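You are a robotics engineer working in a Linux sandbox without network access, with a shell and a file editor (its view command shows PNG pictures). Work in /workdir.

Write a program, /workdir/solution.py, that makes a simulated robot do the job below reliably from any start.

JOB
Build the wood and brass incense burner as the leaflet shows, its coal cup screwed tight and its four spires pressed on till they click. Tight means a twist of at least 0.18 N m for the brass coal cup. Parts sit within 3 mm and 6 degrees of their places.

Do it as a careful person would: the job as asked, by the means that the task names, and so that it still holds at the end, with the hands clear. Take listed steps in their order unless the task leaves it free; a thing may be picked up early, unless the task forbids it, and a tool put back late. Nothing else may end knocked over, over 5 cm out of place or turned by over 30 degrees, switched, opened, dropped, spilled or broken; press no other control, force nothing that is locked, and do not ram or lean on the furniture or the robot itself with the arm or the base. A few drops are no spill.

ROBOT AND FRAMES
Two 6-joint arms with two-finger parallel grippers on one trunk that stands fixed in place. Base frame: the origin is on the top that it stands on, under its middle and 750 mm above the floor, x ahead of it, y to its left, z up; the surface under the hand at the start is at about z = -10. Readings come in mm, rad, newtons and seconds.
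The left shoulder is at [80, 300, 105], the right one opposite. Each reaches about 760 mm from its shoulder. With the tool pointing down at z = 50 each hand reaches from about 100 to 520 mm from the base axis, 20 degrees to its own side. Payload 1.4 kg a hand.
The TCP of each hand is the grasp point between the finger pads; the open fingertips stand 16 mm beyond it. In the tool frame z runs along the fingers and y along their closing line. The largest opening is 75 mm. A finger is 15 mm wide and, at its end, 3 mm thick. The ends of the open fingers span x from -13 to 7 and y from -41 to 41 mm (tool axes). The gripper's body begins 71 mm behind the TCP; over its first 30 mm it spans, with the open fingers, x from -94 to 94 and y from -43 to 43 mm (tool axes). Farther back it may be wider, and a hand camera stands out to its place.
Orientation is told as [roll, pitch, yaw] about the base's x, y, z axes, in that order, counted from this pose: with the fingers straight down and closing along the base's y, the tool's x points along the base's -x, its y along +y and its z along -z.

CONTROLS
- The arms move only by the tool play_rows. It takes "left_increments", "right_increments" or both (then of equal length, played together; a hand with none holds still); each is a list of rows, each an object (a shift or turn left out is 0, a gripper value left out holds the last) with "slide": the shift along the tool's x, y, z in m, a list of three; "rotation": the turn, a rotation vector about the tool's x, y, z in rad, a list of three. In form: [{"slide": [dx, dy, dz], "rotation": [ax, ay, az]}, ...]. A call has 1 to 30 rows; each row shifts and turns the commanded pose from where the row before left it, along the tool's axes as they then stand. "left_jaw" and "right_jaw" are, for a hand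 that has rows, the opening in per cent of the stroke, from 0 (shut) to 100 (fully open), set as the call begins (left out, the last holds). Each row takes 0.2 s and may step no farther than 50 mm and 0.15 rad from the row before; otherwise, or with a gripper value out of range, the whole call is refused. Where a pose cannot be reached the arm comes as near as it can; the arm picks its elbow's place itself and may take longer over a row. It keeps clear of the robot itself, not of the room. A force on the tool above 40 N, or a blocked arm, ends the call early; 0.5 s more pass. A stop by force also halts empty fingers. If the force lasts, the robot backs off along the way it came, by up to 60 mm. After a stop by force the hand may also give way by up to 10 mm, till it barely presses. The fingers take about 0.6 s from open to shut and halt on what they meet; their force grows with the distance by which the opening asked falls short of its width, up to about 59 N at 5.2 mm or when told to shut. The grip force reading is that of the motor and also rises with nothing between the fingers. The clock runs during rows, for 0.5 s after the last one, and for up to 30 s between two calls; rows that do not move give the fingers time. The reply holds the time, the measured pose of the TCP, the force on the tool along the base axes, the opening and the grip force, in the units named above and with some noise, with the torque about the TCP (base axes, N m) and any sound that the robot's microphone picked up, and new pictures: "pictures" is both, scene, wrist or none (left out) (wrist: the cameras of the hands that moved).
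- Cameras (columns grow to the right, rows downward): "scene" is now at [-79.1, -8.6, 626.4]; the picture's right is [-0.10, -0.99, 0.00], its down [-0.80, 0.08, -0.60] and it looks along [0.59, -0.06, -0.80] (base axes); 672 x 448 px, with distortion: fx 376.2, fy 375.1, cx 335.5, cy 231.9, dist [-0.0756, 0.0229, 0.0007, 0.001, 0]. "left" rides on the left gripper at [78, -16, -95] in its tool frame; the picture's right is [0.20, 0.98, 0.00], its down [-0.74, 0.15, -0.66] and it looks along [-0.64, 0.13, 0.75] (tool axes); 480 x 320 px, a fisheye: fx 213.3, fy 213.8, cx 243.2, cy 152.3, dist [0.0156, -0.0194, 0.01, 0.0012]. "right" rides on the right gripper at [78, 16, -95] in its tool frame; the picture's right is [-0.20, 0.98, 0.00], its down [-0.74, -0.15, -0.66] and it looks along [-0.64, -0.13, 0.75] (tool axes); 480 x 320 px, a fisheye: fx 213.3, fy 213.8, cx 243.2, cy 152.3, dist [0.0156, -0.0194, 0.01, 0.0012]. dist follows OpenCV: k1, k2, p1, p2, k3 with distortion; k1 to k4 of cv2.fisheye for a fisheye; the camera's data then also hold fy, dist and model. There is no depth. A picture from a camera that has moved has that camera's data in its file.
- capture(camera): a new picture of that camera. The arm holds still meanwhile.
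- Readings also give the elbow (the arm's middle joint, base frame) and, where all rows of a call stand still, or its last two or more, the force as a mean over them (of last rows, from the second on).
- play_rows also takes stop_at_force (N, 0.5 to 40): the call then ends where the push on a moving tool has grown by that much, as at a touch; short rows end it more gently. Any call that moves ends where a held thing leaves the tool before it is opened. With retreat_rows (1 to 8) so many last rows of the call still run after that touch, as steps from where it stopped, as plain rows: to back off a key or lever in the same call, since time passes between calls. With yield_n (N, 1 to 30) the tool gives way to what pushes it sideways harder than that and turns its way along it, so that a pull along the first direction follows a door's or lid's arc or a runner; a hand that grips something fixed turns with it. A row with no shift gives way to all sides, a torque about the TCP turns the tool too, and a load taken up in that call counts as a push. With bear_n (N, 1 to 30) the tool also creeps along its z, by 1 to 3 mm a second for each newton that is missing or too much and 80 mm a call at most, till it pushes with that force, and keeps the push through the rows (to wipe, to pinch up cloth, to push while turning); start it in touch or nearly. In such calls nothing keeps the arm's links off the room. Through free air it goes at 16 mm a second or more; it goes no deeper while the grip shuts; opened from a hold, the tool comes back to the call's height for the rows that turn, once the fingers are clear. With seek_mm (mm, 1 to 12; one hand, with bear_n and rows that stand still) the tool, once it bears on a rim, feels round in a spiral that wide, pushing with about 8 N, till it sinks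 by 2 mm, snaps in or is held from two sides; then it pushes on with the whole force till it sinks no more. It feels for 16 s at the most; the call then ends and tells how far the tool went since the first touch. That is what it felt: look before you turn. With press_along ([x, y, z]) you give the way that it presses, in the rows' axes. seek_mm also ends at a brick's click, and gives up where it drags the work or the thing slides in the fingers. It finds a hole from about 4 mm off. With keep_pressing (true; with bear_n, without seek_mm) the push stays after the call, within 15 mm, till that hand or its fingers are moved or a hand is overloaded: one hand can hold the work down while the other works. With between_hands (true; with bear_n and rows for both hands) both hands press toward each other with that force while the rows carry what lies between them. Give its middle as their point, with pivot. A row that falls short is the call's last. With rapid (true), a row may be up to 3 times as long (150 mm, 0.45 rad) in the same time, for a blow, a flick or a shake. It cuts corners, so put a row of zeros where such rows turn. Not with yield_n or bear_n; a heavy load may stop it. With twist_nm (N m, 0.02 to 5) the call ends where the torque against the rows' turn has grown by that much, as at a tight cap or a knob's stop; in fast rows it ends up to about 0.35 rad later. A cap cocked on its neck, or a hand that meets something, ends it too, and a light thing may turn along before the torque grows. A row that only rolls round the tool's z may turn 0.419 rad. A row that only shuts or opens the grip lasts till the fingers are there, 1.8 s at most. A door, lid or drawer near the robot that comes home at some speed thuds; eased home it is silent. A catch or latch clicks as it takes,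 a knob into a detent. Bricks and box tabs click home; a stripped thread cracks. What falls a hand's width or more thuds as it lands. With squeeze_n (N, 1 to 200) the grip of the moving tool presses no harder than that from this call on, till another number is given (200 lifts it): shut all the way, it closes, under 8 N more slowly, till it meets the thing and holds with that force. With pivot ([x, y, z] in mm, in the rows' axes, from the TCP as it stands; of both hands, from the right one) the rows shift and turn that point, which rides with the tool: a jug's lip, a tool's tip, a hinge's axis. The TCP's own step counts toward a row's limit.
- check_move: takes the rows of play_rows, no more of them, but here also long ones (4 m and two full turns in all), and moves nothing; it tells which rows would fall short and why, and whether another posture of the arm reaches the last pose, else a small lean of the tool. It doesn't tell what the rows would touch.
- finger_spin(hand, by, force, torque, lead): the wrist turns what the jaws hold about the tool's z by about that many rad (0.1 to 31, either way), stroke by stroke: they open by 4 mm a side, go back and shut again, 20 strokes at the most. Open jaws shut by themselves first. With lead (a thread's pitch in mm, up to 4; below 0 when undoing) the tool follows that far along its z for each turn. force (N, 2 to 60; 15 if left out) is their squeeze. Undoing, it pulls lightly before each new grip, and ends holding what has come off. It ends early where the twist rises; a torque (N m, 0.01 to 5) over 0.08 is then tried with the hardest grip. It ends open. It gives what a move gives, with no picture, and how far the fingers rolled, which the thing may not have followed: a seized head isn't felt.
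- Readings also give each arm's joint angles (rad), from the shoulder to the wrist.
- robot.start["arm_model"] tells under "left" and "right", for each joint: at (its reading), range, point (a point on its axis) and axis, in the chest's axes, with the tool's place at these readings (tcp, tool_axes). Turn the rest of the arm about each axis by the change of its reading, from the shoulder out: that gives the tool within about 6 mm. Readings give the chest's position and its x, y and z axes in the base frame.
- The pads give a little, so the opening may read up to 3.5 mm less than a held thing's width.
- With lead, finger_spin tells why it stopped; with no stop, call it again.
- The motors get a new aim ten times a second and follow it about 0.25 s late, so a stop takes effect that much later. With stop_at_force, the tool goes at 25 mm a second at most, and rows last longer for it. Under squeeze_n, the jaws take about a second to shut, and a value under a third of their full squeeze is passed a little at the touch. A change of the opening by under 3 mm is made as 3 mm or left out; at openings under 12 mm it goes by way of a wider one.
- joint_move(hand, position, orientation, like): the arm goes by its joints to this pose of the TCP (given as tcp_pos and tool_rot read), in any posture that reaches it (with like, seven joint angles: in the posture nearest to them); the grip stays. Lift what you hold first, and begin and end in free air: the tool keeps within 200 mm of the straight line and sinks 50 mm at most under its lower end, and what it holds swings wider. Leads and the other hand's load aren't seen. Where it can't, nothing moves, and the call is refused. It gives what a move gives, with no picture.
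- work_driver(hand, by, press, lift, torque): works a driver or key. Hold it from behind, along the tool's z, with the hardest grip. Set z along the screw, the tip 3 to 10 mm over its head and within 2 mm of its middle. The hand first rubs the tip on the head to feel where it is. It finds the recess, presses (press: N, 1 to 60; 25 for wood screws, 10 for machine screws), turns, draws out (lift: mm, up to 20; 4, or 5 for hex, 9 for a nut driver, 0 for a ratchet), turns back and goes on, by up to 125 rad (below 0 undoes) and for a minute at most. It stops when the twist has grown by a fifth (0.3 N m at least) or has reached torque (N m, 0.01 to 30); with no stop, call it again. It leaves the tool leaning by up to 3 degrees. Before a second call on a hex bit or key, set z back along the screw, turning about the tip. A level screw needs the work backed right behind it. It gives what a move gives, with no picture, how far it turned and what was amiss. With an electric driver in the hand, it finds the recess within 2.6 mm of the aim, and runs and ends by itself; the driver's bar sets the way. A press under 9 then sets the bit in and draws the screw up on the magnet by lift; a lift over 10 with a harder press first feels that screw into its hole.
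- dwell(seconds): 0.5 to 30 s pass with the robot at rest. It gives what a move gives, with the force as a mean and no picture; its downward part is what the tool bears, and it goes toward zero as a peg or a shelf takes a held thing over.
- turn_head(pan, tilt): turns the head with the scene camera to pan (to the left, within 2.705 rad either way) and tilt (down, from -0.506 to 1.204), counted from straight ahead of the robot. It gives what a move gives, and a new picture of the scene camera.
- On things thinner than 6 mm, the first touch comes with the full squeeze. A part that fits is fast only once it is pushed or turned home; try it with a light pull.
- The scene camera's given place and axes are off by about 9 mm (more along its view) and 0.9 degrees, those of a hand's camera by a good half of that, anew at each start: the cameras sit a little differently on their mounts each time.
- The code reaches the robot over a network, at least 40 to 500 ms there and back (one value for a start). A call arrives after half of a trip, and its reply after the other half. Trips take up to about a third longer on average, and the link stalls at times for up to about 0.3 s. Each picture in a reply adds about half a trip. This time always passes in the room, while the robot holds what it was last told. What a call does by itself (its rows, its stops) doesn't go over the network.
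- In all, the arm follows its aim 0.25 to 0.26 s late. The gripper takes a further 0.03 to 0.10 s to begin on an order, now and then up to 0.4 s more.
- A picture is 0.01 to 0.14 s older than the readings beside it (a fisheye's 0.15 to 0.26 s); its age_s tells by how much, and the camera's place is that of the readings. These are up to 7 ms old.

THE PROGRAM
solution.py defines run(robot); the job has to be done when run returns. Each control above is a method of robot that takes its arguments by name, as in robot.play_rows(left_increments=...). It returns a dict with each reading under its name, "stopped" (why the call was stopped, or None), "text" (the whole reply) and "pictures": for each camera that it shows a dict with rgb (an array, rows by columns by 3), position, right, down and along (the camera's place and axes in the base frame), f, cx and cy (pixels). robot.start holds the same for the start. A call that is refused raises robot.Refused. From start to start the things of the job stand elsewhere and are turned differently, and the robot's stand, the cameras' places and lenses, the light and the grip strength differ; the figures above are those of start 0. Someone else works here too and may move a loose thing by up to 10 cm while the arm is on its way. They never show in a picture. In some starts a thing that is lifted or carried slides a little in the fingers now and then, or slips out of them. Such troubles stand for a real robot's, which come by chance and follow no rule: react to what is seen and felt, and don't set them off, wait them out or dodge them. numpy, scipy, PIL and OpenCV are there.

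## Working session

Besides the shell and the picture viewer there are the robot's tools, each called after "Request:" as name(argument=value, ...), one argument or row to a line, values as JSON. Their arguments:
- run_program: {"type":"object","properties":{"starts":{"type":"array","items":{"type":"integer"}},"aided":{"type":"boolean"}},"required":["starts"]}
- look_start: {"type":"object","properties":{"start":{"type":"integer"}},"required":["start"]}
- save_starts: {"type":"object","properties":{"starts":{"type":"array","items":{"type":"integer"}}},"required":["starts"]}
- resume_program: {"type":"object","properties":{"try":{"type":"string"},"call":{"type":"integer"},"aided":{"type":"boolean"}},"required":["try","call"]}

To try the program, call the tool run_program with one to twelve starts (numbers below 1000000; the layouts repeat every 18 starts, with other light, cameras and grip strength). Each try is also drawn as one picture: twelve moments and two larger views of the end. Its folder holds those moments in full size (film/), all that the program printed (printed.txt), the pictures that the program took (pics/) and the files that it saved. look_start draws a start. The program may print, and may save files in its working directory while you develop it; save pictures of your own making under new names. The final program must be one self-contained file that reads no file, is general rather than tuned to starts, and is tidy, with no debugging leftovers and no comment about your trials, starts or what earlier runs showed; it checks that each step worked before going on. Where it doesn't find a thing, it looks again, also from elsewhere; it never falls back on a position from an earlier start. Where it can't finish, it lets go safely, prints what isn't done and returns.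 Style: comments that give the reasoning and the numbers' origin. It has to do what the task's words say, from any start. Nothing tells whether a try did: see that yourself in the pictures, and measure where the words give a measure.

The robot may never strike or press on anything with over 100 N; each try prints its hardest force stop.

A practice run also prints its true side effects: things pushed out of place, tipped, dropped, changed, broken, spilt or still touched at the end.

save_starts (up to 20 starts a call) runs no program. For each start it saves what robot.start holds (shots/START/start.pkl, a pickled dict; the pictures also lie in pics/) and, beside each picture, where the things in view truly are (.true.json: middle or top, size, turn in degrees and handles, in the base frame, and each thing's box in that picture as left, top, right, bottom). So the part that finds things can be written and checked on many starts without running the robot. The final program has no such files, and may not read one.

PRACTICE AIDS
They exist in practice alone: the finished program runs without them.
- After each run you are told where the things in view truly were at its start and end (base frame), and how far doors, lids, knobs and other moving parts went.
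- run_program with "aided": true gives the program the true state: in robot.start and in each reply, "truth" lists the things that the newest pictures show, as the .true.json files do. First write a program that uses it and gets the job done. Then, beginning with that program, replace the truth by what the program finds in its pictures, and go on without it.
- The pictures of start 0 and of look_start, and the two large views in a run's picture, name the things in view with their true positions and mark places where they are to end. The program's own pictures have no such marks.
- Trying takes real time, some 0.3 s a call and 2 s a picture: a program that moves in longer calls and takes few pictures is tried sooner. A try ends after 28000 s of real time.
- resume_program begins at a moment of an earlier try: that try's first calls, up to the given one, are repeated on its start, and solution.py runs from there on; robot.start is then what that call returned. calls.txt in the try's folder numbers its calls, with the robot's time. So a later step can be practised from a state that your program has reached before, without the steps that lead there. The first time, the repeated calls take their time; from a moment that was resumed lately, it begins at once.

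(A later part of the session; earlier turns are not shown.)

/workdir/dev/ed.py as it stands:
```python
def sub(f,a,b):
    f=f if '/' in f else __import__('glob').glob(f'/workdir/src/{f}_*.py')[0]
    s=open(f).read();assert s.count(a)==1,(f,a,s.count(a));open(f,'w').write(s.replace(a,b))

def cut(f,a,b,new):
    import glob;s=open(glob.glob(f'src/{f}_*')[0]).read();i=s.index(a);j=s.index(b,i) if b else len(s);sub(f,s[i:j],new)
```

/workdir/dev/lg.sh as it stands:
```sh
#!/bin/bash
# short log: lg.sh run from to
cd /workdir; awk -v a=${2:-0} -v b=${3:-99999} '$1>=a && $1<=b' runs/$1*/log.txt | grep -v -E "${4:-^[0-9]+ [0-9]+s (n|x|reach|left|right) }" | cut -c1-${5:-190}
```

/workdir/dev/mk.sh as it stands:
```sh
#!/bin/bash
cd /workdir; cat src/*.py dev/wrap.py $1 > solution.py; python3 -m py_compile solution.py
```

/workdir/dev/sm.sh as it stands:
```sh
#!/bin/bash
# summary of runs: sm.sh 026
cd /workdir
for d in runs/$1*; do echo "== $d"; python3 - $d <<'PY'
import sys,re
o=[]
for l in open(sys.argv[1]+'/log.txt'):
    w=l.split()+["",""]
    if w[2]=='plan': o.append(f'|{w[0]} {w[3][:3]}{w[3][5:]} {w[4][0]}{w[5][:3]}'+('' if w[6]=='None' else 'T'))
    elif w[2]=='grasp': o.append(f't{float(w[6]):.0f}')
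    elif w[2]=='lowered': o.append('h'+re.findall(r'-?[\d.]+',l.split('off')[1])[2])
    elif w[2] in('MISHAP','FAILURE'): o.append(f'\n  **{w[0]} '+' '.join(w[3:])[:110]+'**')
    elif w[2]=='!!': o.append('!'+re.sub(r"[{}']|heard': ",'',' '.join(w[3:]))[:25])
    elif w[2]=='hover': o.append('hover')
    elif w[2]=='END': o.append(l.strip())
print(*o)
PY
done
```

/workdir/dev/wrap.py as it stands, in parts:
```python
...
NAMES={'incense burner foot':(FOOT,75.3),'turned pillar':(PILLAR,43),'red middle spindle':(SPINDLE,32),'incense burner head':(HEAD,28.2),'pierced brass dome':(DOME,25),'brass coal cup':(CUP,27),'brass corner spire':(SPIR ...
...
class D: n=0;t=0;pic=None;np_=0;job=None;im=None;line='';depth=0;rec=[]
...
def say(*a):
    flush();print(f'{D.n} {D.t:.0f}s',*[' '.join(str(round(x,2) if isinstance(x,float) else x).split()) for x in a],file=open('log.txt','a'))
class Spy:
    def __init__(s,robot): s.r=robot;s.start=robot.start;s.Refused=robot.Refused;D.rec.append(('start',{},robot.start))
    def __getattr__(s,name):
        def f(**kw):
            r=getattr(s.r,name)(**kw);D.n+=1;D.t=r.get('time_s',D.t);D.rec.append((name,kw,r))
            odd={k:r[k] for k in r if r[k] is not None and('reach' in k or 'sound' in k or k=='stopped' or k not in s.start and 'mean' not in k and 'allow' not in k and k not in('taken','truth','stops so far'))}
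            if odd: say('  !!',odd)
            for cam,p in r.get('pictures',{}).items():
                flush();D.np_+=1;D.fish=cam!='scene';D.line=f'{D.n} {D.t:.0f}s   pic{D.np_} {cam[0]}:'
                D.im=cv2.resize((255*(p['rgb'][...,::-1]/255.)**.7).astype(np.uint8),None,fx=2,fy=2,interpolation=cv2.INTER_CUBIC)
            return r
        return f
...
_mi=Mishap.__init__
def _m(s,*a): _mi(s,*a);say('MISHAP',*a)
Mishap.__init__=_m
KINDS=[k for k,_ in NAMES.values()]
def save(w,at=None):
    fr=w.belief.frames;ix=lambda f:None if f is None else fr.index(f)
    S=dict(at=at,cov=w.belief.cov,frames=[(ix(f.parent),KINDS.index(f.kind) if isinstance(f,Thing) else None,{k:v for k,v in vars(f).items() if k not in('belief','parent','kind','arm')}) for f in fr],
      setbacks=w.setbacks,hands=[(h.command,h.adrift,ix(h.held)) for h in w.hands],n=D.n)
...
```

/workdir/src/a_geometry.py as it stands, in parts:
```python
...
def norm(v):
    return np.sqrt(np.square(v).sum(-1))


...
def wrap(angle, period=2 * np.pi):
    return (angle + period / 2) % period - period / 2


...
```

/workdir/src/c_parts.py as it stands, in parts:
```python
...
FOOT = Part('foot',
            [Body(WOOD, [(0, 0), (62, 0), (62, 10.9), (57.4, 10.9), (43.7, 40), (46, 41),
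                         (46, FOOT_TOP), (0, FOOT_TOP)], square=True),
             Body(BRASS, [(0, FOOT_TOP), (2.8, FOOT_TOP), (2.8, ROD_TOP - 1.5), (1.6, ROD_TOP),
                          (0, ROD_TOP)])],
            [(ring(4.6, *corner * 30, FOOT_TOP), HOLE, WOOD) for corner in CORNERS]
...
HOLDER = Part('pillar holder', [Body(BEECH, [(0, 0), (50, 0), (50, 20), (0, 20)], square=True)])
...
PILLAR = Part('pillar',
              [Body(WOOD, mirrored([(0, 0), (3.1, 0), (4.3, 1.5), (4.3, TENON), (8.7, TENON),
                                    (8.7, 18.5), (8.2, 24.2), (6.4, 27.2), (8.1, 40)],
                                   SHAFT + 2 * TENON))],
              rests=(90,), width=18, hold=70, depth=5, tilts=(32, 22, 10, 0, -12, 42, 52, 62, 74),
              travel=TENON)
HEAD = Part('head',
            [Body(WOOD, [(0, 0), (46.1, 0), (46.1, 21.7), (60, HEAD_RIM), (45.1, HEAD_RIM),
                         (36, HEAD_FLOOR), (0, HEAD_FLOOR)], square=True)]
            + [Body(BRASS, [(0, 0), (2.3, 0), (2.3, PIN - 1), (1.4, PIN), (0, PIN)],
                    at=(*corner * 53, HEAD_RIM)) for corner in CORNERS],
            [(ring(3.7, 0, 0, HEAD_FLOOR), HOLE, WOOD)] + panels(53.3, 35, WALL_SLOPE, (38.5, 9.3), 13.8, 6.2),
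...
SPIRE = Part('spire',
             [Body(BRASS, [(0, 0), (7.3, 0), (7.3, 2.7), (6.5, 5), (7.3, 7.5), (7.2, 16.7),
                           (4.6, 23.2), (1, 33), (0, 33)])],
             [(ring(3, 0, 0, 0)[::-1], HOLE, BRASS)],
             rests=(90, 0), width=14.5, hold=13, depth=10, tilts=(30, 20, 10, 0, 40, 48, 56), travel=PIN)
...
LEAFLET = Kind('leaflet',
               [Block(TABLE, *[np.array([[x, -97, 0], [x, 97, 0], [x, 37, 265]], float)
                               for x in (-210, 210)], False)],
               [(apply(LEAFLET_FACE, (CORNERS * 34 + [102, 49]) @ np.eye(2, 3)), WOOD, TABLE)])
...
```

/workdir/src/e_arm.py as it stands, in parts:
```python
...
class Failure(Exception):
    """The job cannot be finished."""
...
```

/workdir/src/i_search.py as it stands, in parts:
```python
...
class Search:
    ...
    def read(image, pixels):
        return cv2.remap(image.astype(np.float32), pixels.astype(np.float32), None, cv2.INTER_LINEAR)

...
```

```bash
cd /workdir && python3 - <<'E'
exec(open('dev/ed.py').read())
sub('dev/wrap.py',"            for cam,p in r.get('pictures',{}).items():","""            if r.get('truth'): watch(r['truth'])
            for cam,p in r.get('pictures',{}).items():""")
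sub('dev/wrap.py',"class Spy:","""D.T={};D.mis=0
def watch(T):
    T=T['things'] if isinstance(T,dict) else T;o=[]
    for t in T:
        if t['name'] not in NAMES: continue
        c=np.array(t['centre']);L=D.T.setdefault(t['name'],[]);k=NAMES[t['name']][0]
        if D.job and any(h.held and h.held.kind is k and norm(h.held.middle-c)<30 for h in D.job.hands): continue
        sq=k in(FOOT,HEAD,HOLDER,LEAFLET)
        if not any(norm(c-u['centre'])<3 and abs(t['tilt']-u['tilt'])<3 and(not sq or abs(t['yaw']-u['yaw'])<4) for u in(L if k in(PILLAR,SPIRE) else L[-1:])):
            if L and D.n>16: o.append(f"{k.name.split()[-1][:4]}({c[0]:.0f},{c[1]:.0f},{c[2]:.0f} y{t['yaw']:.0f} t{t['tilt']})")
            L.append(t)
    if o: say('TRUE',*o)
class Spy:""")
sub('dev/wrap.py',"def _m(s,*a): _mi(s,*a);say('MISHAP',*a)","""def _m(s,*a):
    _mi(s,*a);say('MISHAP',*a);D.mis+=1
    if D.mis==14: raise Failure('dev cap')
_print=print
def print(*a,**k):
    if not str(a[0]).startswith('Taking it'): _print(*a,**k)""")
E
dev/mk.sh
```

```text
(no output)
```

Request:
run_program(
  starts=[36,37,41,42,43,45,46,47,48,50,52,53],
  aided=true,
)

```text
start 36: the program ran to its end; ended at 1076 s after 761 calls; force stops 0; side effects: none; picture: runs/028_start36/film.png
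truly, at the start (base frame, mm): incense burner foot middle [413.0, -102.0, 69.0], turned -170.0 degrees; turned pillar middle [277.0, 87.0, 45.0], turned -111.0 degrees; turned pillar middle [258.0, 39.0, 45.0], turned -111.0 degrees; turned pillar middle [229.0, 106.0, 45.0], turned -111.0 degrees; turned pillar middle [210.0, 58.0, 45.0], turned -111.0 degrees; red middle spindle middle [366.0, 84.0, 25.0], turned -139.0 degrees; incense burner head middle [461.0, -376.0, 21.0], turned 179.0 degrees; pierced brass dome middle [296.0, -210.0, 18.0], turned -116.0 degrees; brass coal cup middle [469.0, -571.0, 20.0], turned -158.0 degrees; brass corner spire middle [430.0, 195.0, 1.0], turned 36.0 degrees; brass corner spire middle [381.0, 141.0, 1.0], turned -1.0 degrees; brass corner spire middle [352.0, 25.0, 1.0], turned 36.0 degrees; brass corner spire middle [261.0, -52.0, 1.0], turned -51.0 degrees; pillar holder middle [244.0, 73.0, 3.0], turned -111.0 degrees; leaflet middle [639.0, -33.0, 126.0], turned -94.0 degrees; tin of brass polish middle [703.0, -534.0, 7.0], turned -75.0 degrees
truly, at the end (base frame, mm): incense burner foot middle [413.0, -102.0, 69.0], turned -172.0 degrees; turned pillar middle [380.0, -76.0, 79.0], turned -98.0 degrees; turned pillar middle [388.0, -135.0, 79.0], turned -129.0 degrees; turned pillar middle [447.0, -128.0, 79.0], turned 157.0 degrees; red middle spindle middle [413.0, -102.0, 79.0], turned -178.0 degrees; incense burner head middle [414.0, -102.0, 139.0], turned -173.0 degrees; pierced brass dome middle [414.0, -101.0, 205.0], turned -108.0 degrees; brass coal cup middle [413.0, -102.0, 160.0], turned -138.0 degrees; brass corner spire middle [355.0, -56.0, 176.0], turned 137.0 degrees; brass corner spire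 middle [473.0, -148.0, 176.0], turned 121.0 degrees; brass corner spire middle [460.0, -43.0, 176.0], turned 128.0 degrees; brass corner spire middle [368.0, -161.0, 176.0], turned 142.0 degrees
BUILT

start 37: the program ran to its end; ended at 1287 s after 849 calls; force stops 0; side effects: none; picture: runs/028_start37/film.png
truly, at the start (base frame, mm): incense burner foot middle [307.0, -35.0, 70.0], turned 91.0 degrees; turned pillar middle [306.0, 137.0, 47.0], turned -78.0 degrees; turned pillar middle [317.0, 86.0, 47.0], turned -78.0 degrees; turned pillar middle [255.0, 126.0, 47.0], turned -78.0 degrees; turned pillar middle [266.0, 75.0, 47.0], turned -78.0 degrees; red middle spindle middle [104.0, 71.0, 27.0], turned 111.0 degrees; incense burner head middle [442.0, -320.0, 23.0], turned -3.0 degrees; pierced brass dome middle [493.0, -525.0, 20.0], turned -141.0 degrees; brass coal cup middle [266.0, -187.0, 22.0], turned -79.0 degrees; brass corner spire middle [454.0, -11.0, 3.0], turned 112.0 degrees; brass corner spire middle [445.0, 286.0, 3.0], turned 168.0 degrees; brass corner spire middle [412.0, 60.0, 3.0], turned 70.0 degrees; brass corner spire middle [476.0, 75.0, 3.0], turned 28.0 degrees; leaflet middle [625.0, 195.0, 128.0], turned -90.0 degrees; pillar holder middle [286.0, 106.0, 5.0], turned -78.0 degrees; tin of brass polish middle [723.0, -473.0, 9.0], turned -75.0 degrees
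truly, at the end (base frame, mm): incense burner foot middle [308.0, -37.0, 70.0], turned 93.0 degrees; turned pillar middle [70.0, -35.0, 4.0], turned -166.0 degrees; turned pillar middle [277.0, -8.0, 81.0], turned -45.0 degrees; turned pillar middle [136.0, -230.0, 4.0], turned -41.0 degrees; turned pillar middle [280.0, -68.0, 81.0], turned 52.0 degrees; red middle spindle middle [309.0, -37.0, 81.0], turned 83.0 degrees; incense burner head middle [309.0, -36.0, 141.0], turned 2.0 degrees; pierced brass dome middle [493.0, -525.0, 20.0], turned -141.0 degrees; brass coal cup middle [309.0, -37.0, 162.0], turned -101.0 degrees; brass corner spire middle [254.0, 14.0, 177.0], turned -177.0 degrees; brass corner spire middle [359.0, 18.0, 179.0], turned 77.0 degrees; brass corner spire middle [363.0, -87.0, 177.0], turned 123.0 degrees; brass corner spire middle [476.0, 75.0, 3.0], turned 28.0 degrees
FAILURE the spire cannot be found

start 41: the program ran to its end; ended at 739 s after 499 calls; force stops 1, the hardest at 40 N; side effects: none; picture: runs/028_start41/film.png
truly, at the start (base frame, mm): incense burner foot middle [309.0, -65.0, 66.0], turned -129.0 degrees; turned pillar middle [226.0, 139.0, 43.0], turned -66.0 degrees; turned pillar middle [248.0, 91.0, 43.0], turned -66.0 degrees; turned pillar middle [179.0, 117.0, 43.0], turned -66.0 degrees; turned pillar middle [200.0, 70.0, 43.0], turned -66.0 degrees; red middle spindle middle [252.0, 284.0, 23.0], turned 23.0 degrees; incense burner head middle [346.0, -288.0, 19.0], turned 13.0 degrees; pierced brass dome middle [507.0, -284.0, 16.0], turned 36.0 degrees; brass coal cup middle [182.0, -256.0, 18.0], turned 21.0 degrees; brass corner spire middle [535.0, 65.0, -2.0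], turned -160.0 degrees; brass corner spire middle [211.0, 390.0, -2.0], turned 166.0 degrees; brass corner spire middle [484.0, 72.0, -2.0], turned 14.0 degrees; brass corner spire middle [507.0, 214.0, -2.0], turned -47.0 degrees; pillar holder middle [213.0, 104.0, 1.0], turned -66.0 degrees; leaflet middle [680.0, 108.0, 123.0], turned -91.0 degrees; tin of brass polish middle [714.0, -445.0, 5.0], turned -77.0 degrees
truly, at the end (base frame, mm): incense burner foot middle [310.0, -67.0, 66.0], turned -143.0 degrees; turned pillar middle [268.0, -61.0, 77.0], turned -128.0 degrees; turned pillar middle [304.0, -109.0, 77.0], turned -98.0 degrees; turned pillar middle [316.0, -25.0, 77.0], turned -128.0 degrees; incense burner head middle [310.0, -66.0, 136.0], turned 126.0 degrees; pierced brass dome middle [507.0, -284.0, 16.0], turned 36.0 degrees; brass coal cup middle [310.0, -67.0, 157.0], turned -40.0 degrees; brass corner spire middle [535.0, 65.0, -2.0], turned -160.0 degrees; brass corner spire middle [211.0, 390.0, -2.0], turned 166.0 degrees; brass corner spire middle [484.0, 72.0, -2.0], turned 14.0 degrees; brass corner spire middle [507.0, 214.0, -2.0], turned -47.0 degrees
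FAILURE dev cap

start 42: the program ran to its end; ended at 1089 s after 596 calls; force stops 0; side effects: none; picture: runs/028_start42/film.png
truly, at the start (base frame, mm): incense burner foot middle [202.0, -214.0, 69.0], turned 9.0 degrees; turned pillar middle [285.0, -26.0, 46.0], turned -126.0 degrees; turned pillar middle [255.0, -68.0, 46.0], turned -126.0 degrees; turned pillar middle [243.0, 5.0, 46.0], turned -126.0 degrees; turned pillar middle [213.0, -37.0, 46.0], turned -126.0 degrees; red middle spindle middle [244.0, 178.0, 26.0], turned 57.0 degrees; incense burner head middle [219.0, -447.0, 22.0], turned 48.0 degrees; pierced brass dome middle [388.0, -369.0, 19.0], turned 91.0 degrees; brass coal cup middle [378.0, -598.0, 21.0], turned -150.0 degrees; brass corner spire middle [395.0, 8.0, 2.0], turned -96.0 degrees; brass corner spire middle [351.0, -289.0, 2.0], turned 31.0 degrees; brass corner spire middle [365.0, -193.0, 2.0], turned 103.0 degrees; brass corner spire middle [52.0, 80.0, 2.0], turned -15.0 degrees; pillar holder middle [249.0, -31.0, 4.0], turned -126.0 degrees; leaflet middle [654.0, -87.0, 127.0], turned -100.0 degrees; black cake of wool middle [665.0, 624.0, 24.0], turned -93.0 degrees
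truly, at the end (base frame, mm): incense burner foot middle [199.0, -213.0, 69.0], turned 7.0 degrees; turned pillar middle [233.0, -240.0, 80.0], turned 156.0 degrees; turned pillar middle [226.0, -180.0, 80.0], turned 171.0 degrees; turned pillar middle [173.0, -246.0, 80.0], turned -129.0 degrees; turned pillar middle [166.0, -187.0, 80.0], turned -113.0 degrees; red middle spindle middle [200.0, -214.0, 80.0], turned -41.0 degrees; incense burner head middle [199.0, -214.0, 140.0], turned 96.0 degrees; pierced brass dome middle [388.0, -369.0, 19.0], turned 91.0 degrees; brass coal cup middle [199.0, -213.0, 161.0], turned -114.0 degrees; brass corner spire middle [142.0, -167.0, 176.0], turned 95.0 degrees; brass corner spire middle [351.0, -289.0, 2.0], turned 31.0 degrees; brass corner spire middle [365.0, -193.0, 2.0], turned 103.0 degrees; brass corner spire middle [52.0, 80.0, 2.0], turned -15.0 degrees
FAILURE dev cap

start 43: the program ran to its end; ended at 1302 s after 720 calls; force stops 0; side effects: none; picture: runs/028_start43/film.png
truly, at the start (base frame, mm): incense burner foot middle [309.0, -425.0, 69.0], turned -23.0 degrees; turned pillar middle [241.0, 85.0, 46.0], turned -63.0 degrees; turned pillar middle [264.0, 38.0, 46.0], turned -63.0 degrees; turned pillar middle [195.0, 61.0, 46.0], turned -63.0 degrees; turned pillar middle [218.0, 15.0, 46.0], turned -63.0 degrees; red middle spindle middle [154.0, -85.0, 26.0], turned -151.0 degrees; incense burner head middle [304.0, -158.0, 22.0], turned 137.0 degrees; pierced brass dome middle [48.0, -482.0, 19.0], turned -51.0 degrees; brass coal cup middle [135.0, -183.0, 21.0], turned 142.0 degrees; brass corner spire middle [400.0, 98.0, 2.0], turned 31.0 degrees;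 brass corner spire middle [60.0, -108.0, 2.0], turned -82.0 degrees; brass corner spire middle [345.0, 90.0, 2.0], turned 77.0 degrees; brass corner spire middle [71.0, 46.0, 2.0], turned -79.0 degrees; leaflet middle [569.0, -118.0, 127.0], turned -92.0 degrees; pillar holder middle [229.0, 50.0, 4.0], turned -63.0 degrees; tin of brass polish middle [563.0, -580.0, 8.0], turned -78.0 degrees
truly, at the end (base frame, mm): incense burner foot middle [307.0, -427.0, 69.0], turned -22.0 degrees; turned pillar middle [291.0, -388.0, 80.0], turned -172.0 degrees; turned pillar middle [269.0, -444.0, 80.0], turned -128.0 degrees; turned pillar middle [347.0, -411.0, 80.0], turned -112.0 degrees; turned pillar middle [324.0, -466.0, 80.0], turned 143.0 degrees; red middle spindle middle [308.0, -427.0, 80.0], turned 138.0 degrees; incense burner head middle [308.0, -427.0, 140.0], turned 158.0 degrees; pierced brass dome middle [48.0, -482.0, 19.0], turned -51.0 degrees; brass coal cup middle [307.0, -427.0, 161.0], turned 49.0 degrees; brass corner spire middle [279.0, -359.0, 178.0], turned 115.0 degrees; brass corner spire middle [60.0, -108.0, 2.0], turned -82.0 degrees; brass corner spire middle [345.0, 90.0, 2.0], turned 77.0 degrees; brass corner spire middle [71.0, 46.0, 2.0], turned -79.0 degrees
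FAILURE the spire cannot be found

start 45: the program ran to its end; ended at 410 s after 319 calls; force stops 0; side effects: none; picture: runs/028_start45/film.png
truly, at the start (base frame, mm): incense burner foot middle [376.0, 10.0, 75.0], turned -66.0 degrees; turned pillar middle [117.0, 88.0, 52.0], turned -40.0 degrees; turned pillar middle [157.0, 55.0, 52.0], turned -40.0 degrees; turned pillar middle [84.0, 48.0, 52.0], turned -40.0 degrees; turned pillar middle [124.0, 15.0, 52.0], turned -40.0 degrees; red middle spindle middle [176.0, 314.0, 32.0], turned -116.0 degrees; incense burner head middle [548.0, -158.0, 28.0], turned 101.0 degrees; pierced brass dome middle [325.0, -165.0, 25.0], turned -109.0 degrees; brass coal cup middle [323.0, -345.0, 27.0], turned 158.0 degrees; brass corner spire middle [270.0, 82.0, 7.0], turned -108.0 degrees; brass corner spire middle [259.0, 211.0, 7.0], turned -43.0 degrees; brass corner spire middle [242.0, -94.0, 7.0], turned 175.0 degrees; brass corner spire middle [199.0, -17.0, 7.0], turned -164.0 degrees; leaflet middle [480.0, 261.0, 132.0], turned -43.0 degrees; pillar holder middle [121.0, 51.0, 10.0], turned -40.0 degrees
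truly, at the end (base frame, mm): incense burner foot middle [377.0, 11.0, 75.0], turned -67.0 degrees; turned pillar middle [509.0, 91.0, 9.0], turned -135.0 degrees; turned pillar middle [712.0, -21.0, 9.0], turned 170.0 degrees; turned pillar middle [362.0, -28.0, 86.0], turned 8.0 degrees; turned pillar middle [393.0, 51.0, 86.0], turned -82.0 degrees; red middle spindle middle [377.0, 10.0, 86.0], turned -175.0 degrees; incense burner head middle [548.0, -158.0, 28.0], turned 101.0 degrees; pierced brass dome middle [325.0, -165.0, 25.0], turned -109.0 degrees; brass coal cup middle [323.0, -345.0, 27.0], turned 158.0 degrees; brass corner spire middle [270.0, 82.0, 7.0], turned -108.0 degrees; brass corner spire middle [259.0, 211.0, 7.0], turned -43.0 degrees; brass corner spire middle [242.0, -94.0, 7.0], turned 175.0 degrees; brass corner spire middle [199.0, -17.0, 7.0], turned -164.0 degrees; leaflet middle [480.0, 261.0, 132.0], turned -43.0 degrees
FAILURE dev cap

start 46: the program ran to its end; ended at 965 s after 670 calls; force stops 0; side effects: none; picture: runs/028_start46/film.png
truly, at the start (base frame, mm): incense burner foot middle [402.0, 228.0, 68.0], turned 135.0 degrees; turned pillar middle [273.0, 467.0, 44.0], turned -87.0 degrees; turned pillar middle [276.0, 415.0, 44.0], turned -87.0 degrees; turned pillar middle [221.0, 464.0, 44.0], turned -87.0 degrees; turned pillar middle [224.0, 412.0, 44.0], turned -87.0 degrees; red middle spindle middle [407.0, 482.0, 24.0], turned 8.0 degrees; incense burner head middle [174.0, 49.0, 20.0], turned 141.0 degrees; pierced brass dome middle [474.0, -9.0, 17.0], turned -119.0 degrees; brass coal cup middle [216.0, -147.0, 19.0], turned 96.0 degrees; brass corner spire middle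 [265.0, 256.0, 0.0], turned -171.0 degrees; brass corner spire middle [112.0, 561.0, 0.0], turned -136.0 degrees; brass corner spire middle [495.0, 464.0, 0.0], turned 69.0 degrees; brass corner spire middle [244.0, 647.0, 0.0], turned -1.0 degrees; pillar holder middle [248.0, 440.0, 2.0], turned -87.0 degrees; tin of brass polish middle [698.0, -194.0, 6.0], turned -74.0 degrees
truly, at the end (base frame, mm): incense burner foot middle [400.0, 228.0, 68.0], turned 136.0 degrees; turned pillar middle [400.0, 271.0, 78.0], turned -180.0 degrees; turned pillar middle [400.0, 186.0, 78.0], turned 135.0 degrees; turned pillar middle [358.0, 228.0, 78.0], turned -75.0 degrees; red middle spindle middle [400.0, 228.0, 78.0], turned -50.0 degrees; incense burner head middle [400.0, 228.0, 138.0], turned -135.0 degrees; pierced brass dome middle [399.0, 228.0, 204.0], turned -104.0 degrees; brass coal cup middle [400.0, 228.0, 159.0], turned 116.0 degrees; brass corner spire middle [326.0, 228.0, 175.0], turned -150.0 degrees; brass corner spire middle [400.0, 154.0, 175.0], turned 101.0 degrees; brass corner spire middle [400.0, 303.0, 175.0], turned 167.0 degrees; brass corner spire middle [474.0, 228.0, 175.0], turned 177.0 degrees
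BUILT

start 47: the program ran to its end; ended at 849 s after 587 calls; force stops 0; side effects: none; picture: runs/028_start47/film.png
truly, at the start (base frame, mm): incense burner foot middle [330.0, -54.0, 69.0], turned -92.0 degrees; turned pillar middle [411.0, 221.0, 45.0], turned -95.0 degrees; turned pillar middle [407.0, 169.0, 45.0], turned -95.0 degrees; turned pillar middle [360.0, 226.0, 45.0], turned -95.0 degrees; turned pillar middle [355.0, 174.0, 45.0], turned -95.0 degrees; red middle spindle middle [405.0, 72.0, 25.0], turned 114.0 degrees; incense burner head middle [290.0, -259.0, 21.0], turned 165.0 degrees; pierced brass dome middle [424.0, -299.0, 18.0], turned 14.0 degrees; brass coal cup middle [556.0, -406.0, 20.0], turned 88.0 degrees; brass corner spire middle [504.0, 188.0, 1.0], turned 94.0 degrees; brass corner spire middle [133.0, 163.0, 1.0], turned 171.0 degrees; brass corner spire middle [191.0, 4.0, 1.0], turned -21.0 degrees; brass corner spire middle [459.0, 32.0, 1.0], turned 5.0 degrees; pillar holder middle [383.0, 197.0, 3.0], turned -95.0 degrees; tin of brass polish middle [679.0, -486.0, 7.0], turned -79.0 degrees; leaflet middle [685.0, 72.0, 126.0], turned -95.0 degrees
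truly, at the end (base frame, mm): incense burner foot middle [328.0, -57.0, 69.0], turned -88.0 degrees; turned pillar middle [298.0, -28.0, 79.0], turned -134.0 degrees; turned pillar middle [299.0, -88.0, 79.0], turned -103.0 degrees; turned pillar middle [358.0, -27.0, 79.0], turned -179.0 degrees; red middle spindle middle [328.0, -58.0, 79.0], turned 115.0 degrees; incense burner head middle [328.0, -57.0, 139.0], turned -179.0 degrees; pierced brass dome middle [424.0, -299.0, 18.0], turned 14.0 degrees; brass coal cup middle [328.0, -57.0, 160.0], turned 82.0 degrees; brass corner spire middle [382.0, -109.0, 176.0], turned 129.0 degrees; brass corner spire middle [133.0, 163.0, 1.0], turned 171.0 degrees; brass corner spire middle [191.0, 4.0, 1.0], turned -21.0 degrees; brass corner spire middle [459.0, 32.0, 1.0], turned 5.0 degrees
FAILURE dev cap

start 48: the program ran to its end; ended at 1322 s after 747 calls; force stops 0; side effects: none; picture: runs/028_start48/film.png
truly, at the start (base frame, mm): incense burner foot middle [323.0, -90.0, 69.0], turned -40.0 degrees; turned pillar middle [289.0, 120.0, 46.0], turned -75.0 degrees; turned pillar middle [303.0, 70.0, 46.0], turned -75.0 degrees; turned pillar middle [239.0, 107.0, 46.0], turned -75.0 degrees; turned pillar middle [252.0, 57.0, 46.0], turned -75.0 degrees; red middle spindle middle [542.0, 37.0, 26.0], turned 15.0 degrees; incense burner head middle [430.0, -285.0, 22.0], turned 104.0 degrees; pierced brass dome middle [210.0, -510.0, 19.0], turned 173.0 degrees; brass coal cup middle [298.0, -312.0, 21.0], turned -178.0 degrees; brass corner spire middle [198.0, 217.0, 1.0], turned 6.0 degrees; brass corner spire middle [221.0, 273.0, 1.0], turned 111.0 degrees; brass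 corner spire middle [391.0, 25.0, 1.0], turned 142.0 degrees; brass corner spire middle [454.0, -74.0, 1.0], turned -132.0 degrees; pillar holder middle [271.0, 88.0, 4.0], turned -75.0 degrees; leaflet middle [702.0, -33.0, 127.0], turned -94.0 degrees; tin of brass polish middle [662.0, -574.0, 8.0], turned -82.0 degrees
truly, at the end (base frame, mm): incense burner foot middle [321.0, -97.0, 69.0], turned -34.0 degrees; turned pillar middle [280.0, -104.0, 80.0], turned -110.0 degrees; turned pillar middle [314.0, -55.0, 80.0], turned -125.0 degrees; turned pillar middle [363.0, -89.0, 80.0], turned -139.0 degrees; red middle spindle middle [321.0, -96.0, 80.0], turned -6.0 degrees; incense burner head middle [322.0, -96.0, 140.0], turned 55.0 degrees; pierced brass dome middle [321.0, -96.0, 206.0], turned -73.0 degrees; brass coal cup middle [321.0, -97.0, 161.0], turned 138.0 degrees; brass corner spire middle [308.0, -23.0, 176.0], turned 129.0 degrees; brass corner spire middle [248.0, -109.0, 176.0], turned 116.0 degrees; brass corner spire middle [395.0, -83.0, 176.0], turned -98.0 degrees; brass corner spire middle [335.0, -169.0, 176.0], turned -93.0 degrees
BUILT

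start 50: the program ran to its end; ended at 1199 s after 671 calls; force stops 0; side effects: none; picture: runs/028_start50/film.png
truly, at the start (base frame, mm): incense burner foot middle [399.0, 91.0, 68.0], turned 2.0 degrees; turned pillar middle [250.0, 219.0, 45.0], turned -97.0 degrees; turned pillar middle [243.0, 168.0, 45.0], turned -97.0 degrees; turned pillar middle [198.0, 226.0, 45.0], turned -97.0 degrees; turned pillar middle [192.0, 174.0, 45.0], turned -97.0 degrees; red middle spindle middle [394.0, -47.0, 25.0], turned 172.0 degrees; incense burner head middle [260.0, -188.0, 21.0], turned 93.0 degrees; pierced brass dome middle [191.0, 12.0, 18.0], turned -178.0 degrees; brass coal cup middle [125.0, -199.0, 20.0], turned -115.0 degrees; brass corner spire middle [290.0, 59.0, 0.0], turned 104.0 degrees; brass corner spire middle [411.0, 246.0, 0.0], turned 90.0 degrees; brass corner spire middle [404.0, 379.0, 0.0], turned 145.0 degrees; brass corner spire middle [111.0, 181.0, 0.0], turned -123.0 degrees; pillar holder middle [221.0, 197.0, 3.0], turned -97.0 degrees; leaflet middle [638.0, 177.0, 125.0], turned -99.0 degrees; tin of brass polish middle [660.0, -398.0, 7.0], turned -81.0 degrees
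truly, at the end (base frame, mm): incense burner foot middle [395.0, 90.0, 68.0], turned 6.0 degrees; turned pillar middle [363.0, 116.0, 79.0], turned -144.0 degrees; turned pillar middle [368.0, 57.0, 79.0], turned -116.0 degrees; red middle spindle middle [395.0, 90.0, 79.0], turned -168.0 degrees; incense burner head middle [395.0, 89.0, 138.0], turned 94.0 degrees; pierced brass dome middle [191.0, 12.0, 18.0], turned -178.0 degrees; brass coal cup middle [395.0, 90.0, 159.0], turned -99.0 degrees; brass corner spire middle [290.0, 59.0, 0.0], turned 104.0 degrees; brass corner spire middle [339.0, 137.0, 175.0], turned 142.0 degrees; brass corner spire middle [347.0, 33.0, 176.0], turned 144.0 degrees; brass corner spire middle [111.0, 181.0, 0.0], turned -123.0 degrees
FAILURE the spire cannot be found

start 52: the program ran to its end; ended at 1108 s after 678 calls; force stops 0; side effects: none; picture: runs/028_start52/film.png
truly, at the start (base frame, mm): incense burner foot middle [212.0, -26.0, 71.0], turned 105.0 degrees; turned pillar middle [293.0, 155.0, 48.0], turned -96.0 degrees; turned pillar middle [288.0, 103.0, 48.0], turned -96.0 degrees; turned pillar middle [242.0, 161.0, 48.0], turned -96.0 degrees; turned pillar middle [236.0, 109.0, 48.0], turned -96.0 degrees; red middle spindle middle [486.0, 29.0, 28.0], turned 23.0 degrees; incense burner head middle [365.0, -227.0, 24.0], turned -172.0 degrees; pierced brass dome middle [372.0, -86.0, 21.0], turned -49.0 degrees; brass coal cup middle [498.0, -182.0, 23.0], turned -129.0 degrees; brass corner spire middle [301.0, 307.0, 3.0], turned -144.0 degrees; brass corner spire middle [396.0, 99.0, 3.0], turned 118.0 degrees; brass corner spire middle [271.0, 400.0, 3.0], turned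 -114.0 degrees; brass corner spire middle [450.0, 100.0, 3.0], turned -150.0 degrees; pillar holder middle [265.0, 132.0, 6.0], turned -96.0 degrees; tin of brass polish middle [664.0, -529.0, 10.0], turned -83.0 degrees; leaflet middle [676.0, 13.0, 128.0], turned -94.0 degrees
truly, at the end (base frame, mm): incense burner foot middle [210.0, -28.0, 71.0], turned 103.0 degrees; turned pillar middle [175.0, -6.0, 82.0], turned -123.0 degrees; turned pillar middle [187.0, -64.0, 82.0], turned -108.0 degrees; turned pillar middle [233.0, 8.0, 82.0], turned -108.0 degrees; red middle spindle middle [210.0, -29.0, 82.0], turned -8.0 degrees; incense burner head middle [211.0, -28.0, 141.0], turned -78.0 degrees; pierced brass dome middle [210.0, -28.0, 207.0], turned -49.0 degrees; brass coal cup middle [210.0, -28.0, 162.0], turned -136.0 degrees; brass corner spire middle [251.0, 34.0, 178.0], turned 133.0 degrees; brass corner spire middle [170.0, -91.0, 178.0], turned 129.0 degrees; brass corner spire middle [148.0, 12.0, 178.0], turned 133.0 degrees; brass corner spire middle [273.0, -68.0, 178.0], turned -77.0 degrees
BUILT

start 53: the program ran to its end; ended at 1280 s after 776 calls; force stops 0; side effects: none; picture: runs/028_start53/film.png
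truly, at the start (base frame, mm): incense burner foot middle [297.0, -208.0, 73.0], turned -71.0 degrees; turned pillar middle [238.0, 104.0, 50.0], turned -83.0 degrees; turned pillar middle [245.0, 52.0, 50.0], turned -83.0 degrees; turned pillar middle [186.0, 97.0, 50.0], turned -83.0 degrees; turned pillar middle [193.0, 46.0, 50.0], turned -83.0 degrees; red middle spindle middle [454.0, -124.0, 30.0], turned -35.0 degrees; incense burner head middle [382.0, -391.0, 26.0], turned -68.0 degrees; pierced brass dome middle [107.0, -117.0, 23.0], turned 35.0 degrees; brass coal cup middle [155.0, -542.0, 25.0], turned -77.0 degrees; brass corner spire middle [461.0, 73.0, 6.0], turned 91.0 degrees; brass corner spire middle [246.0, -54.0, 6.0], turned -131.0 degrees; brass corner spire middle [151.0, -41.0, 6.0], turned 79.0 degrees; brass corner spire middle [337.0, -73.0, 6.0], turned -13.0 degrees; pillar holder middle [215.0, 75.0, 8.0], turned -83.0 degrees; leaflet middle [600.0, -7.0, 131.0], turned -88.0 degrees; tin of brass polish middle [593.0, -599.0, 12.0], turned -80.0 degrees
truly, at the end (base frame, mm): incense burner foot middle [294.0, -208.0, 73.0], turned -87.0 degrees; turned pillar middle [263.0, -179.0, 84.0], turned -178.0 degrees; turned pillar middle [265.0, -239.0, 84.0], turned -118.0 degrees; turned pillar middle [323.0, -177.0, 84.0], turned -133.0 degrees; turned pillar middle [325.0, -236.0, 84.0], turned 168.0 degrees; red middle spindle middle [294.0, -207.0, 84.0], turned -48.0 degrees; incense burner head middle [294.0, -208.0, 144.0], turned 2.0 degrees; pierced brass dome middle [294.0, -208.0, 210.0], turned -84.0 degrees; brass coal cup middle [294.0, -208.0, 165.0], turned -39.0 degrees; brass corner spire middle [345.0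, -154.0, 180.0], turned 63.0 degrees; brass corner spire middle [240.0, -157.0, 180.0], turned 123.0 degrees; brass corner spire middle [243.0, -262.0, 180.0], turned -121.0 degrees; brass corner spire middle [348.0, -259.0, 180.0], turned 133.0 degrees
BUILT
```

```bash
cd /workdir; sed -i "s/o.append('hover')/o.append('H')/" dev/sm.sh; for s in 36 46 48 52 53 37 41 42; do dev/sm.sh 028_start$s | head -7 | cut -c1-700; done
```

```text
== runs/028_start36
|11 spi r0.0 t30 h-0.5 |49 pil2 r1.0 t32 h0.3 |86 pil3 r0.1 t32 h9.7 h0.5 |134 pil1 r0.1 t32 h0.4 |171 pil0 l0.0 t32 h0.1 |206 hea r0.2 
  **211 the head is not where it was  ** H |223 hea r0.7 t32 h0.4 |261 cup r1.2 t38 h4.5 |436 spi3 l1.2 t90 h1. |486 spi3 r2.7 t30 h0.9 !snap   |533 spi0 l1.3 t90 h0.8 t30 !snap   |595 spi2 l1.5 t90 h0.5 t40 !snap   |663 spi1 l2.6 t90 h-0.6 t30 !snap   |726 dom r0.2 t35 h-0.4 761 1076s END cpu 95.69
== runs/028_start46
|11 spi l0.0 t30 h-0.9 |48 pil3 l0.2 t32 h-0.8 |80 pil0 l0.5 t32 h-0.1 |117 pil1 l0.4 t32 h0.3 |150 pil2 l0.2 t32 h-0. |180 hea l0.1 t31 h-0.4 |223 cup l0.9 t28 h4.2 |384 spi1 l1.5 t90 h0.2 |426 spi1 l2.7 t30 h0.9 !snap   |468 spi0 l2.8 
  **471 the spire is not where it was  ** |474 spi0 l1.9 t90 h-0.1 t30 !snap   |536 spi3 l4.6 t51 h2. !snap   |578 spi2 l3.5 t90 h0.8 t30 !snap   |634 dom l0.0 t35 h-0.7 670 965s END cpu 80.9
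== runs/028_start48
|15 spi l0.2 t30 h-0.3 |57 pil2 r0.3 t32 h8.3 h0.6 |107 pil3 l0.2 t32 h10.5 h11.5 h10.8 h-0.1 |192 pil1 l0.1 t32 h0.1 |232 pil0 r0.1 t32 h0.1 |266 hea r0.3 t32 h-0.4 |306 cup r1.1 t28 h4.2 |473 spi0 l1.6 t77 h1. t30 !snap   |533 spi3 l1.2 t90 h0.9 t30 !snap   |590 spi2 r2.5 t77 h0.4 t30 !snap   |654 spi1 r5.8 t77 h1.7 t30 !snap   |709 dom r0.1 
  **712 the dome is not where it was  ** |715 dom r0.1 t35 h-1.1 747 1322s END cpu 101.38
== runs/028_start52
|11 spi l0.0 t30 h-1.1 |48 pil3 l0.5 t22 h-0.1 |84 pil2 r0.2 t32 h0.1 |119 pil1 r0.0 t32 h0.7 |151 pil0 l0.1 t32 h0.3 |180 hea r0.2 t31 !stopped: stopped in row 7 
  **194 the right arm stopped: stopped in row 7 (right hand): the held thing left the tool; the commanded pose is now ** |197 hea r0.5 t32 h1. |230 cup r0.9 t28 h4.4 |384 spi1 l2.2 t64 h1.2 t30 !snap   |439 spi0 l3.0 t51 h0.5 !snap   |491 spi3 r3.3 t51 h4.9 h2.5 !snap   |552 spi2 l5.2T t77 h-0.8 |586 spi2 l2.0 t64 h0.6 t30 !snap   |648 dom r0.1 t35 h-0. 678 1108s END cpu 90.07
== runs/028_start53
|11 spi r0.0 t30 h0.3 |49 pil2 r0.4 t32 h0.5 |78 pil3 r0.2 t32 h-0. |108 pil1 r0.2 t32 h0. |137 pil0 r0.2 t32 h11.1 h0.3 |178 hea r0.8 t39 h0.7 |213 cup r1.3 t28 h4.4 |394 spi1 r1.9 t77 
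  **410 the foot is not where it was  ** H 
  **413 no hand can look there  ** h0.4 |441 spi1 r3.0 t30 h0.5 !snap   |478 spi2 r2.5 t77 h1.2 |515 spi2 r2.6 t30 h1.3 !snap   |549 spi0 l2.5 t103 h7.3 h7.5 h2.9 |642 spi0 l2.4 t40 h0.4 !snap   |686 spi3 l2.8 t64 h0.1 t30 !snap   |743 dom r0.5 t35 h0.1 776 1280s END cpu 100.27
== runs/028_start37
|11 spi r0.0 t30 h-0.6 |53 pil3 l0.6 t22 h0.6 |90 pil2 r0.2 t32 h-0.2 |134 pil1 r0.0 t32 h11.5 h0.7 
  **178 the pillar is not where it was  ** |181 pil0 r0.1 t32 h9.6 h10.6 h11.5 h0.7 
  **249 the pillar is not where it was  ** |252 pil0 l1.7 t77 h0.7 |293 pil1 r2.0 t51 h11.1 h9.5 h11.4 h0.3 |368 hea r0.2 t32 h0.6 |407 cup r1.1 t28 h3.6 |586 spi2 l1.8 t64 h0.8 |627 spi2 r2.6 t30 h0.6 !snap   |677 spi0 l2.8 t64 h0.2 
  **719 the spire is not where it was  ** |723 spi1 l3.1 t51 h0.9 !snap   |763 spi0 r8.1T 
  **768 the spire is not where it was  ** H 
  **771 no hand can look there  ** H H H H H H H H H H H H H 
== runs/028_start41
|11 spi l0.4 t30 h0.5 |55 pil2 r0.3 t32 h-0.1 |93 pil3 l0.1 t32 h-0.3 |134 pil1 l0.2 t32 h0.2 |172 pil0 r0.1 t32 h0.3 |209 hea r0.3 
  **212 the head is not where it was  ** |215 hea r0.7 t28 h0.4 |251 cup l1.4 t38 h4.2 !stopped: stopped in row 1 
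  **438 the left arm stopped: stopped in row 14 (left hand): the force on the tool passed its limit at 40 N (the readi** t38 |463 spi0 l2.1 !left hand out of reach, a 
  **468 joint_move was refused: it found no way there; nothing moved  ** !left hand out of reach, a 
  **470 the left arm stopped: row 2 (row 2: the arm would meet the robot's body; short by 6.0 mm and 0.0 rad)  ** !left hand out of reach, a 
  **472 the left arm stopped: row 4 (row 4: the arm would meet the robot's body; short by 7.0 mm and 0.0 rad)  ** |472 spi0 l2.4 
== runs/028_start42
|15 spi l0.6 t40 h-0.2 |59 pil0 r1.1 t32 h0.2 |93 pil1 r1.5 t10 h0.5 |125 pil3 l0.2 t32 h-0.5 |164 pil2 l0.1 t32 h0.4 |194 hea r3.5T t32 h-0.6 |236 hea l0.2 t32 h0. |278 cup r2.4 
  **283 the coal cup is not where it was  ** |289 cup r2.7 t28 h4.6 |475 spi3 l1.4 t90 h0.9 t30 !snap   |536 spi0 l1.9 !left hand out of reach, a 
  **540 the left arm stopped: row 1 (row 1: the arm would meet the robot's body; short by 8.0 mm and 0.0 rad)  ** |541 spi0 l2.0 !left hand out of reach, a 
  **545 the left arm stopped: row 1 (row 1: the arm would meet the robot's body; short by 7.0 mm and 0.0 rad)  ** |547 spi0 l2.3 
  **548 joint_move was refused: it found no way there; nothing moved  ** !left hand out of reach, a 
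  **550 the left arm stopped: row 1 (row 1: the arm would meet the robot's body; short by 6.0 mm and 0.017 rad)  ** |552 spi0 l2.1 !left hand out of reach, a 
```

```bash
cd /workdir && dev/lg.sh 028_start37 134 181 "^[0-9]+ [0-9]+s (reach|left|right) " 170 | tail -42
```

```text
134 183s plan pilla1 right 0.07 None 0.22
137 187s   pic30 r: foot+91(0.2,-0.3) holde+88(0.5,0.4) pilla0+96(0.2,-0.1) pilla1+95(0.0,0.0)
139 189s   pic31 r: foot+84(0.6,0.3) holde+86(0.1,0.2) pilla0+93(0.1,-0.1) pilla1+95(0.1,0.2)
141 191s   pic32 r: foot+80(1.0,0.4) holde+84(0.3,0.2) pilla0+99(0.1,-0.0) pilla1+91(0.0,0.1)
145 196s grasp right pilla1 tilt 31.74 push [-0.1 -0.3 0.6] tz -10 10 F [-0. -0.6 0.2] w 16.6
147 198s   pic33 r: pilla1+94(0.9,-0.0)
147 198s place right pilla1 
148 202s TRUE pill(278,-66,109 y-89 t1)
150 203s   pic34 r: foot+90(0.7,0.3) pilla3+87(0.3,0.2) cup+88(0.7,-0.2) spind+81(0.1,0.1) pilla1+68(0.1,-0.0)
151 203s   pic35 s: foot+88(0.0,0.1) pilla2+90(0.5,-0.8) spind+67(0.0,0.0)
153 205s   pic36 r: foot+87(0.6,0.4) pilla3+86(0.1,0.2) cup+86(0.1,-0.0) spind+86(0.0,0.0) pilla1+73(0.1,-0.1)
157 209s lower off [-0.2 0.3 14.5] [0.2 0.1 0.1] push [-0.1 -0.3 0.4] tz 1 -20 F [0.9 0.2 0.6] w 16.6 sd [1. 1. 0.8 0.4 0.5 2.3]
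158 210s n off [ 1.3 0.7 14.3] [ 0.2 -0.3 -0.1] push [ 0.1 0. -0.6] tz 6 -30 F [-0.2 -1. -0.4] w 16.6
159 211s n off [ 0.9 -0.2 12.8] [ 0. -0.1 0. ] push [ 0.2 0.2 -1.1] tz -19 0 F [-0.6 -0. -0.6] w 16.6
160 212s n off [ 0.6 -0.5 11.6] [ 0. -0.1 -0. ] push [ 0.3 0.5 -1.8] tz -31 0 F [-0.3 0.1 -1.4] w 16.6
161 214s n off [ 0.1 0.1 11.5] [ 0.1 -0.3 0. ] push [ 0.7 0.9 -3.2] tz -26 -10 F [-0.3 1.1 -3.5] w 16.6
161 214s lowered None off [ 0.1 0.1 11.5] [ 0.1 -0.3 0. ] push [ 0.7 0.9 -3.2] tz -26 -10 F [-0.3 1.1 -3.5] w 16.6
162 214s   pic37 r: foot+88(1.2,-0.0) pilla3+90(0.1,0.0) cup+84(0.2,-0.1) spind+93(0.0,-0.0) pilla1+67(0.0,0.0)
163 215s x (0,) off [ 0.7 -1.5 12.7] [-0.2 -0.1 -0.2] push [-0.2 -0.2 0.5] tz -27 -20 F [ 1.1 -0.3 0.8] w 16.6
164 216s n off [-0.7 -0.3 13.1] [-0.2 -0.1 -0.2] push [-0.4 -0.3 0.9] tz 21 30 F [-0. 0.8 1.4] w 16.6
165 217s n off [ 0.1 -0.2 13.8] [ 0. 0.1 -0.2] push [-0.4 -0.3 1. ] tz 51 10 F [ 0.2 -0.5 2.2] w 16.6
165 217s lower off [ 0.2 -0.3 13.8] [ 0. 0.1 -0.2] push [-0.4 -0.3 1. ] tz 51 10 F [ 0.2 -0.5 2.2] w 16.6 sd [0.7 0.7 0.6 0.4 0.5 2.3]
166 218s n off [ 0.5 1.2 14. ] [ 0.2 -0.1 0.2] push [ 0. 0. -0.3] tz 28 -20 F [-0.1 -1.5 -0.5] w 16.6
167 219s n off [ 0.1 0.5 12. ] [0.2 0. 0.1] push [ 0.1 0. -0.5] tz 12 -40 F [-1.5 -1.5 -1.5] w 16.6
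168 220s n off [-0.7 0. 10.5] [0.1 0.1 0.1] push [ 0.4 0.2 -1.2] tz -0 20 F [-1.8 -1. -0.8] w 16.6
169 222s n off [-0.3 -0.6 9.1] [-0.1 -0. 0.1] push [ 0.6 0.6 -2. ] tz -18 10 F [-0.1 -0.7 0.1] w 16.6
170 223s n off [-0.2 -0.6 3.7] [-0.2 0.1 0.1] push [ 0.1 0.2 -0.4] tz -37 20 F [-0.6 -0.4 -2.1] w 16.6
171 224s n off [-0.8 -0.5 0.8] [-0.3 0. 0.1] push [ 0.2 0.3 -0.6] tz -33 -20 F [-0. -0.8 -1. ] w 16.6
172 225s n off [ 0.5 -0.8 0.5] [-0.1 0.1 -0.2] push [ 0.7 0.9 -2.3] tz -30 -20 F [-0.2 -0. -1.9] w 16.6
173 226s n off [ 0.3 -0.5 0.7] [ 0.5 -0.5 -0.2] push [ 1.2 1.5 -4.1] tz 3 30 F [-0.1 0.1 -3.5] w 16.6
173 226s lowered None off [ 0.3 -0.5 0.7] [ 0.5 -0.5 -0.2] push [ 1.2 1.5 -4.1] tz 3 30 F [-0.1 0.1 -3.5] w 16.6
174 227s TRUE pill(278,-66,81 y-89 t1)
175 229s TRUE pill(341,-142,4 y-177 t90) pill(136,-230,4 y-41 t90) pill(380,194,4 y160 t90)
177 231s   pic38 r: foot+82(1.0,-0.4) pilla1-28 pilla2-20 pilla3-12 spind+88(0.2,-0.1)
178 231s   pic39 s: foot+88(1.2,0.0) pilla2-6 spind+76(0.1,0.0)
178 231s MISHAP the pillar is not where it was
178 231s DISENGAGE
180 233s   pic40 r: foot+84(0.9,0.3) head+63(1.7,-0.2) holde+97(0.1,-0.0) pilla0+97(0.2,0.2) pilla2-16 pilla3-12 cup+86(0.4,-0.1) spind+80(0.1,0.0) pilla1+79(2.9,2.3)
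180 233s adopt pilla1 [ 338.5 -138.9 8.7] 90 True
181 237s   pic41 s:
181 237s ADVANCE pillar
181 237s plan pilla0 right 0.18 None 0.32
```

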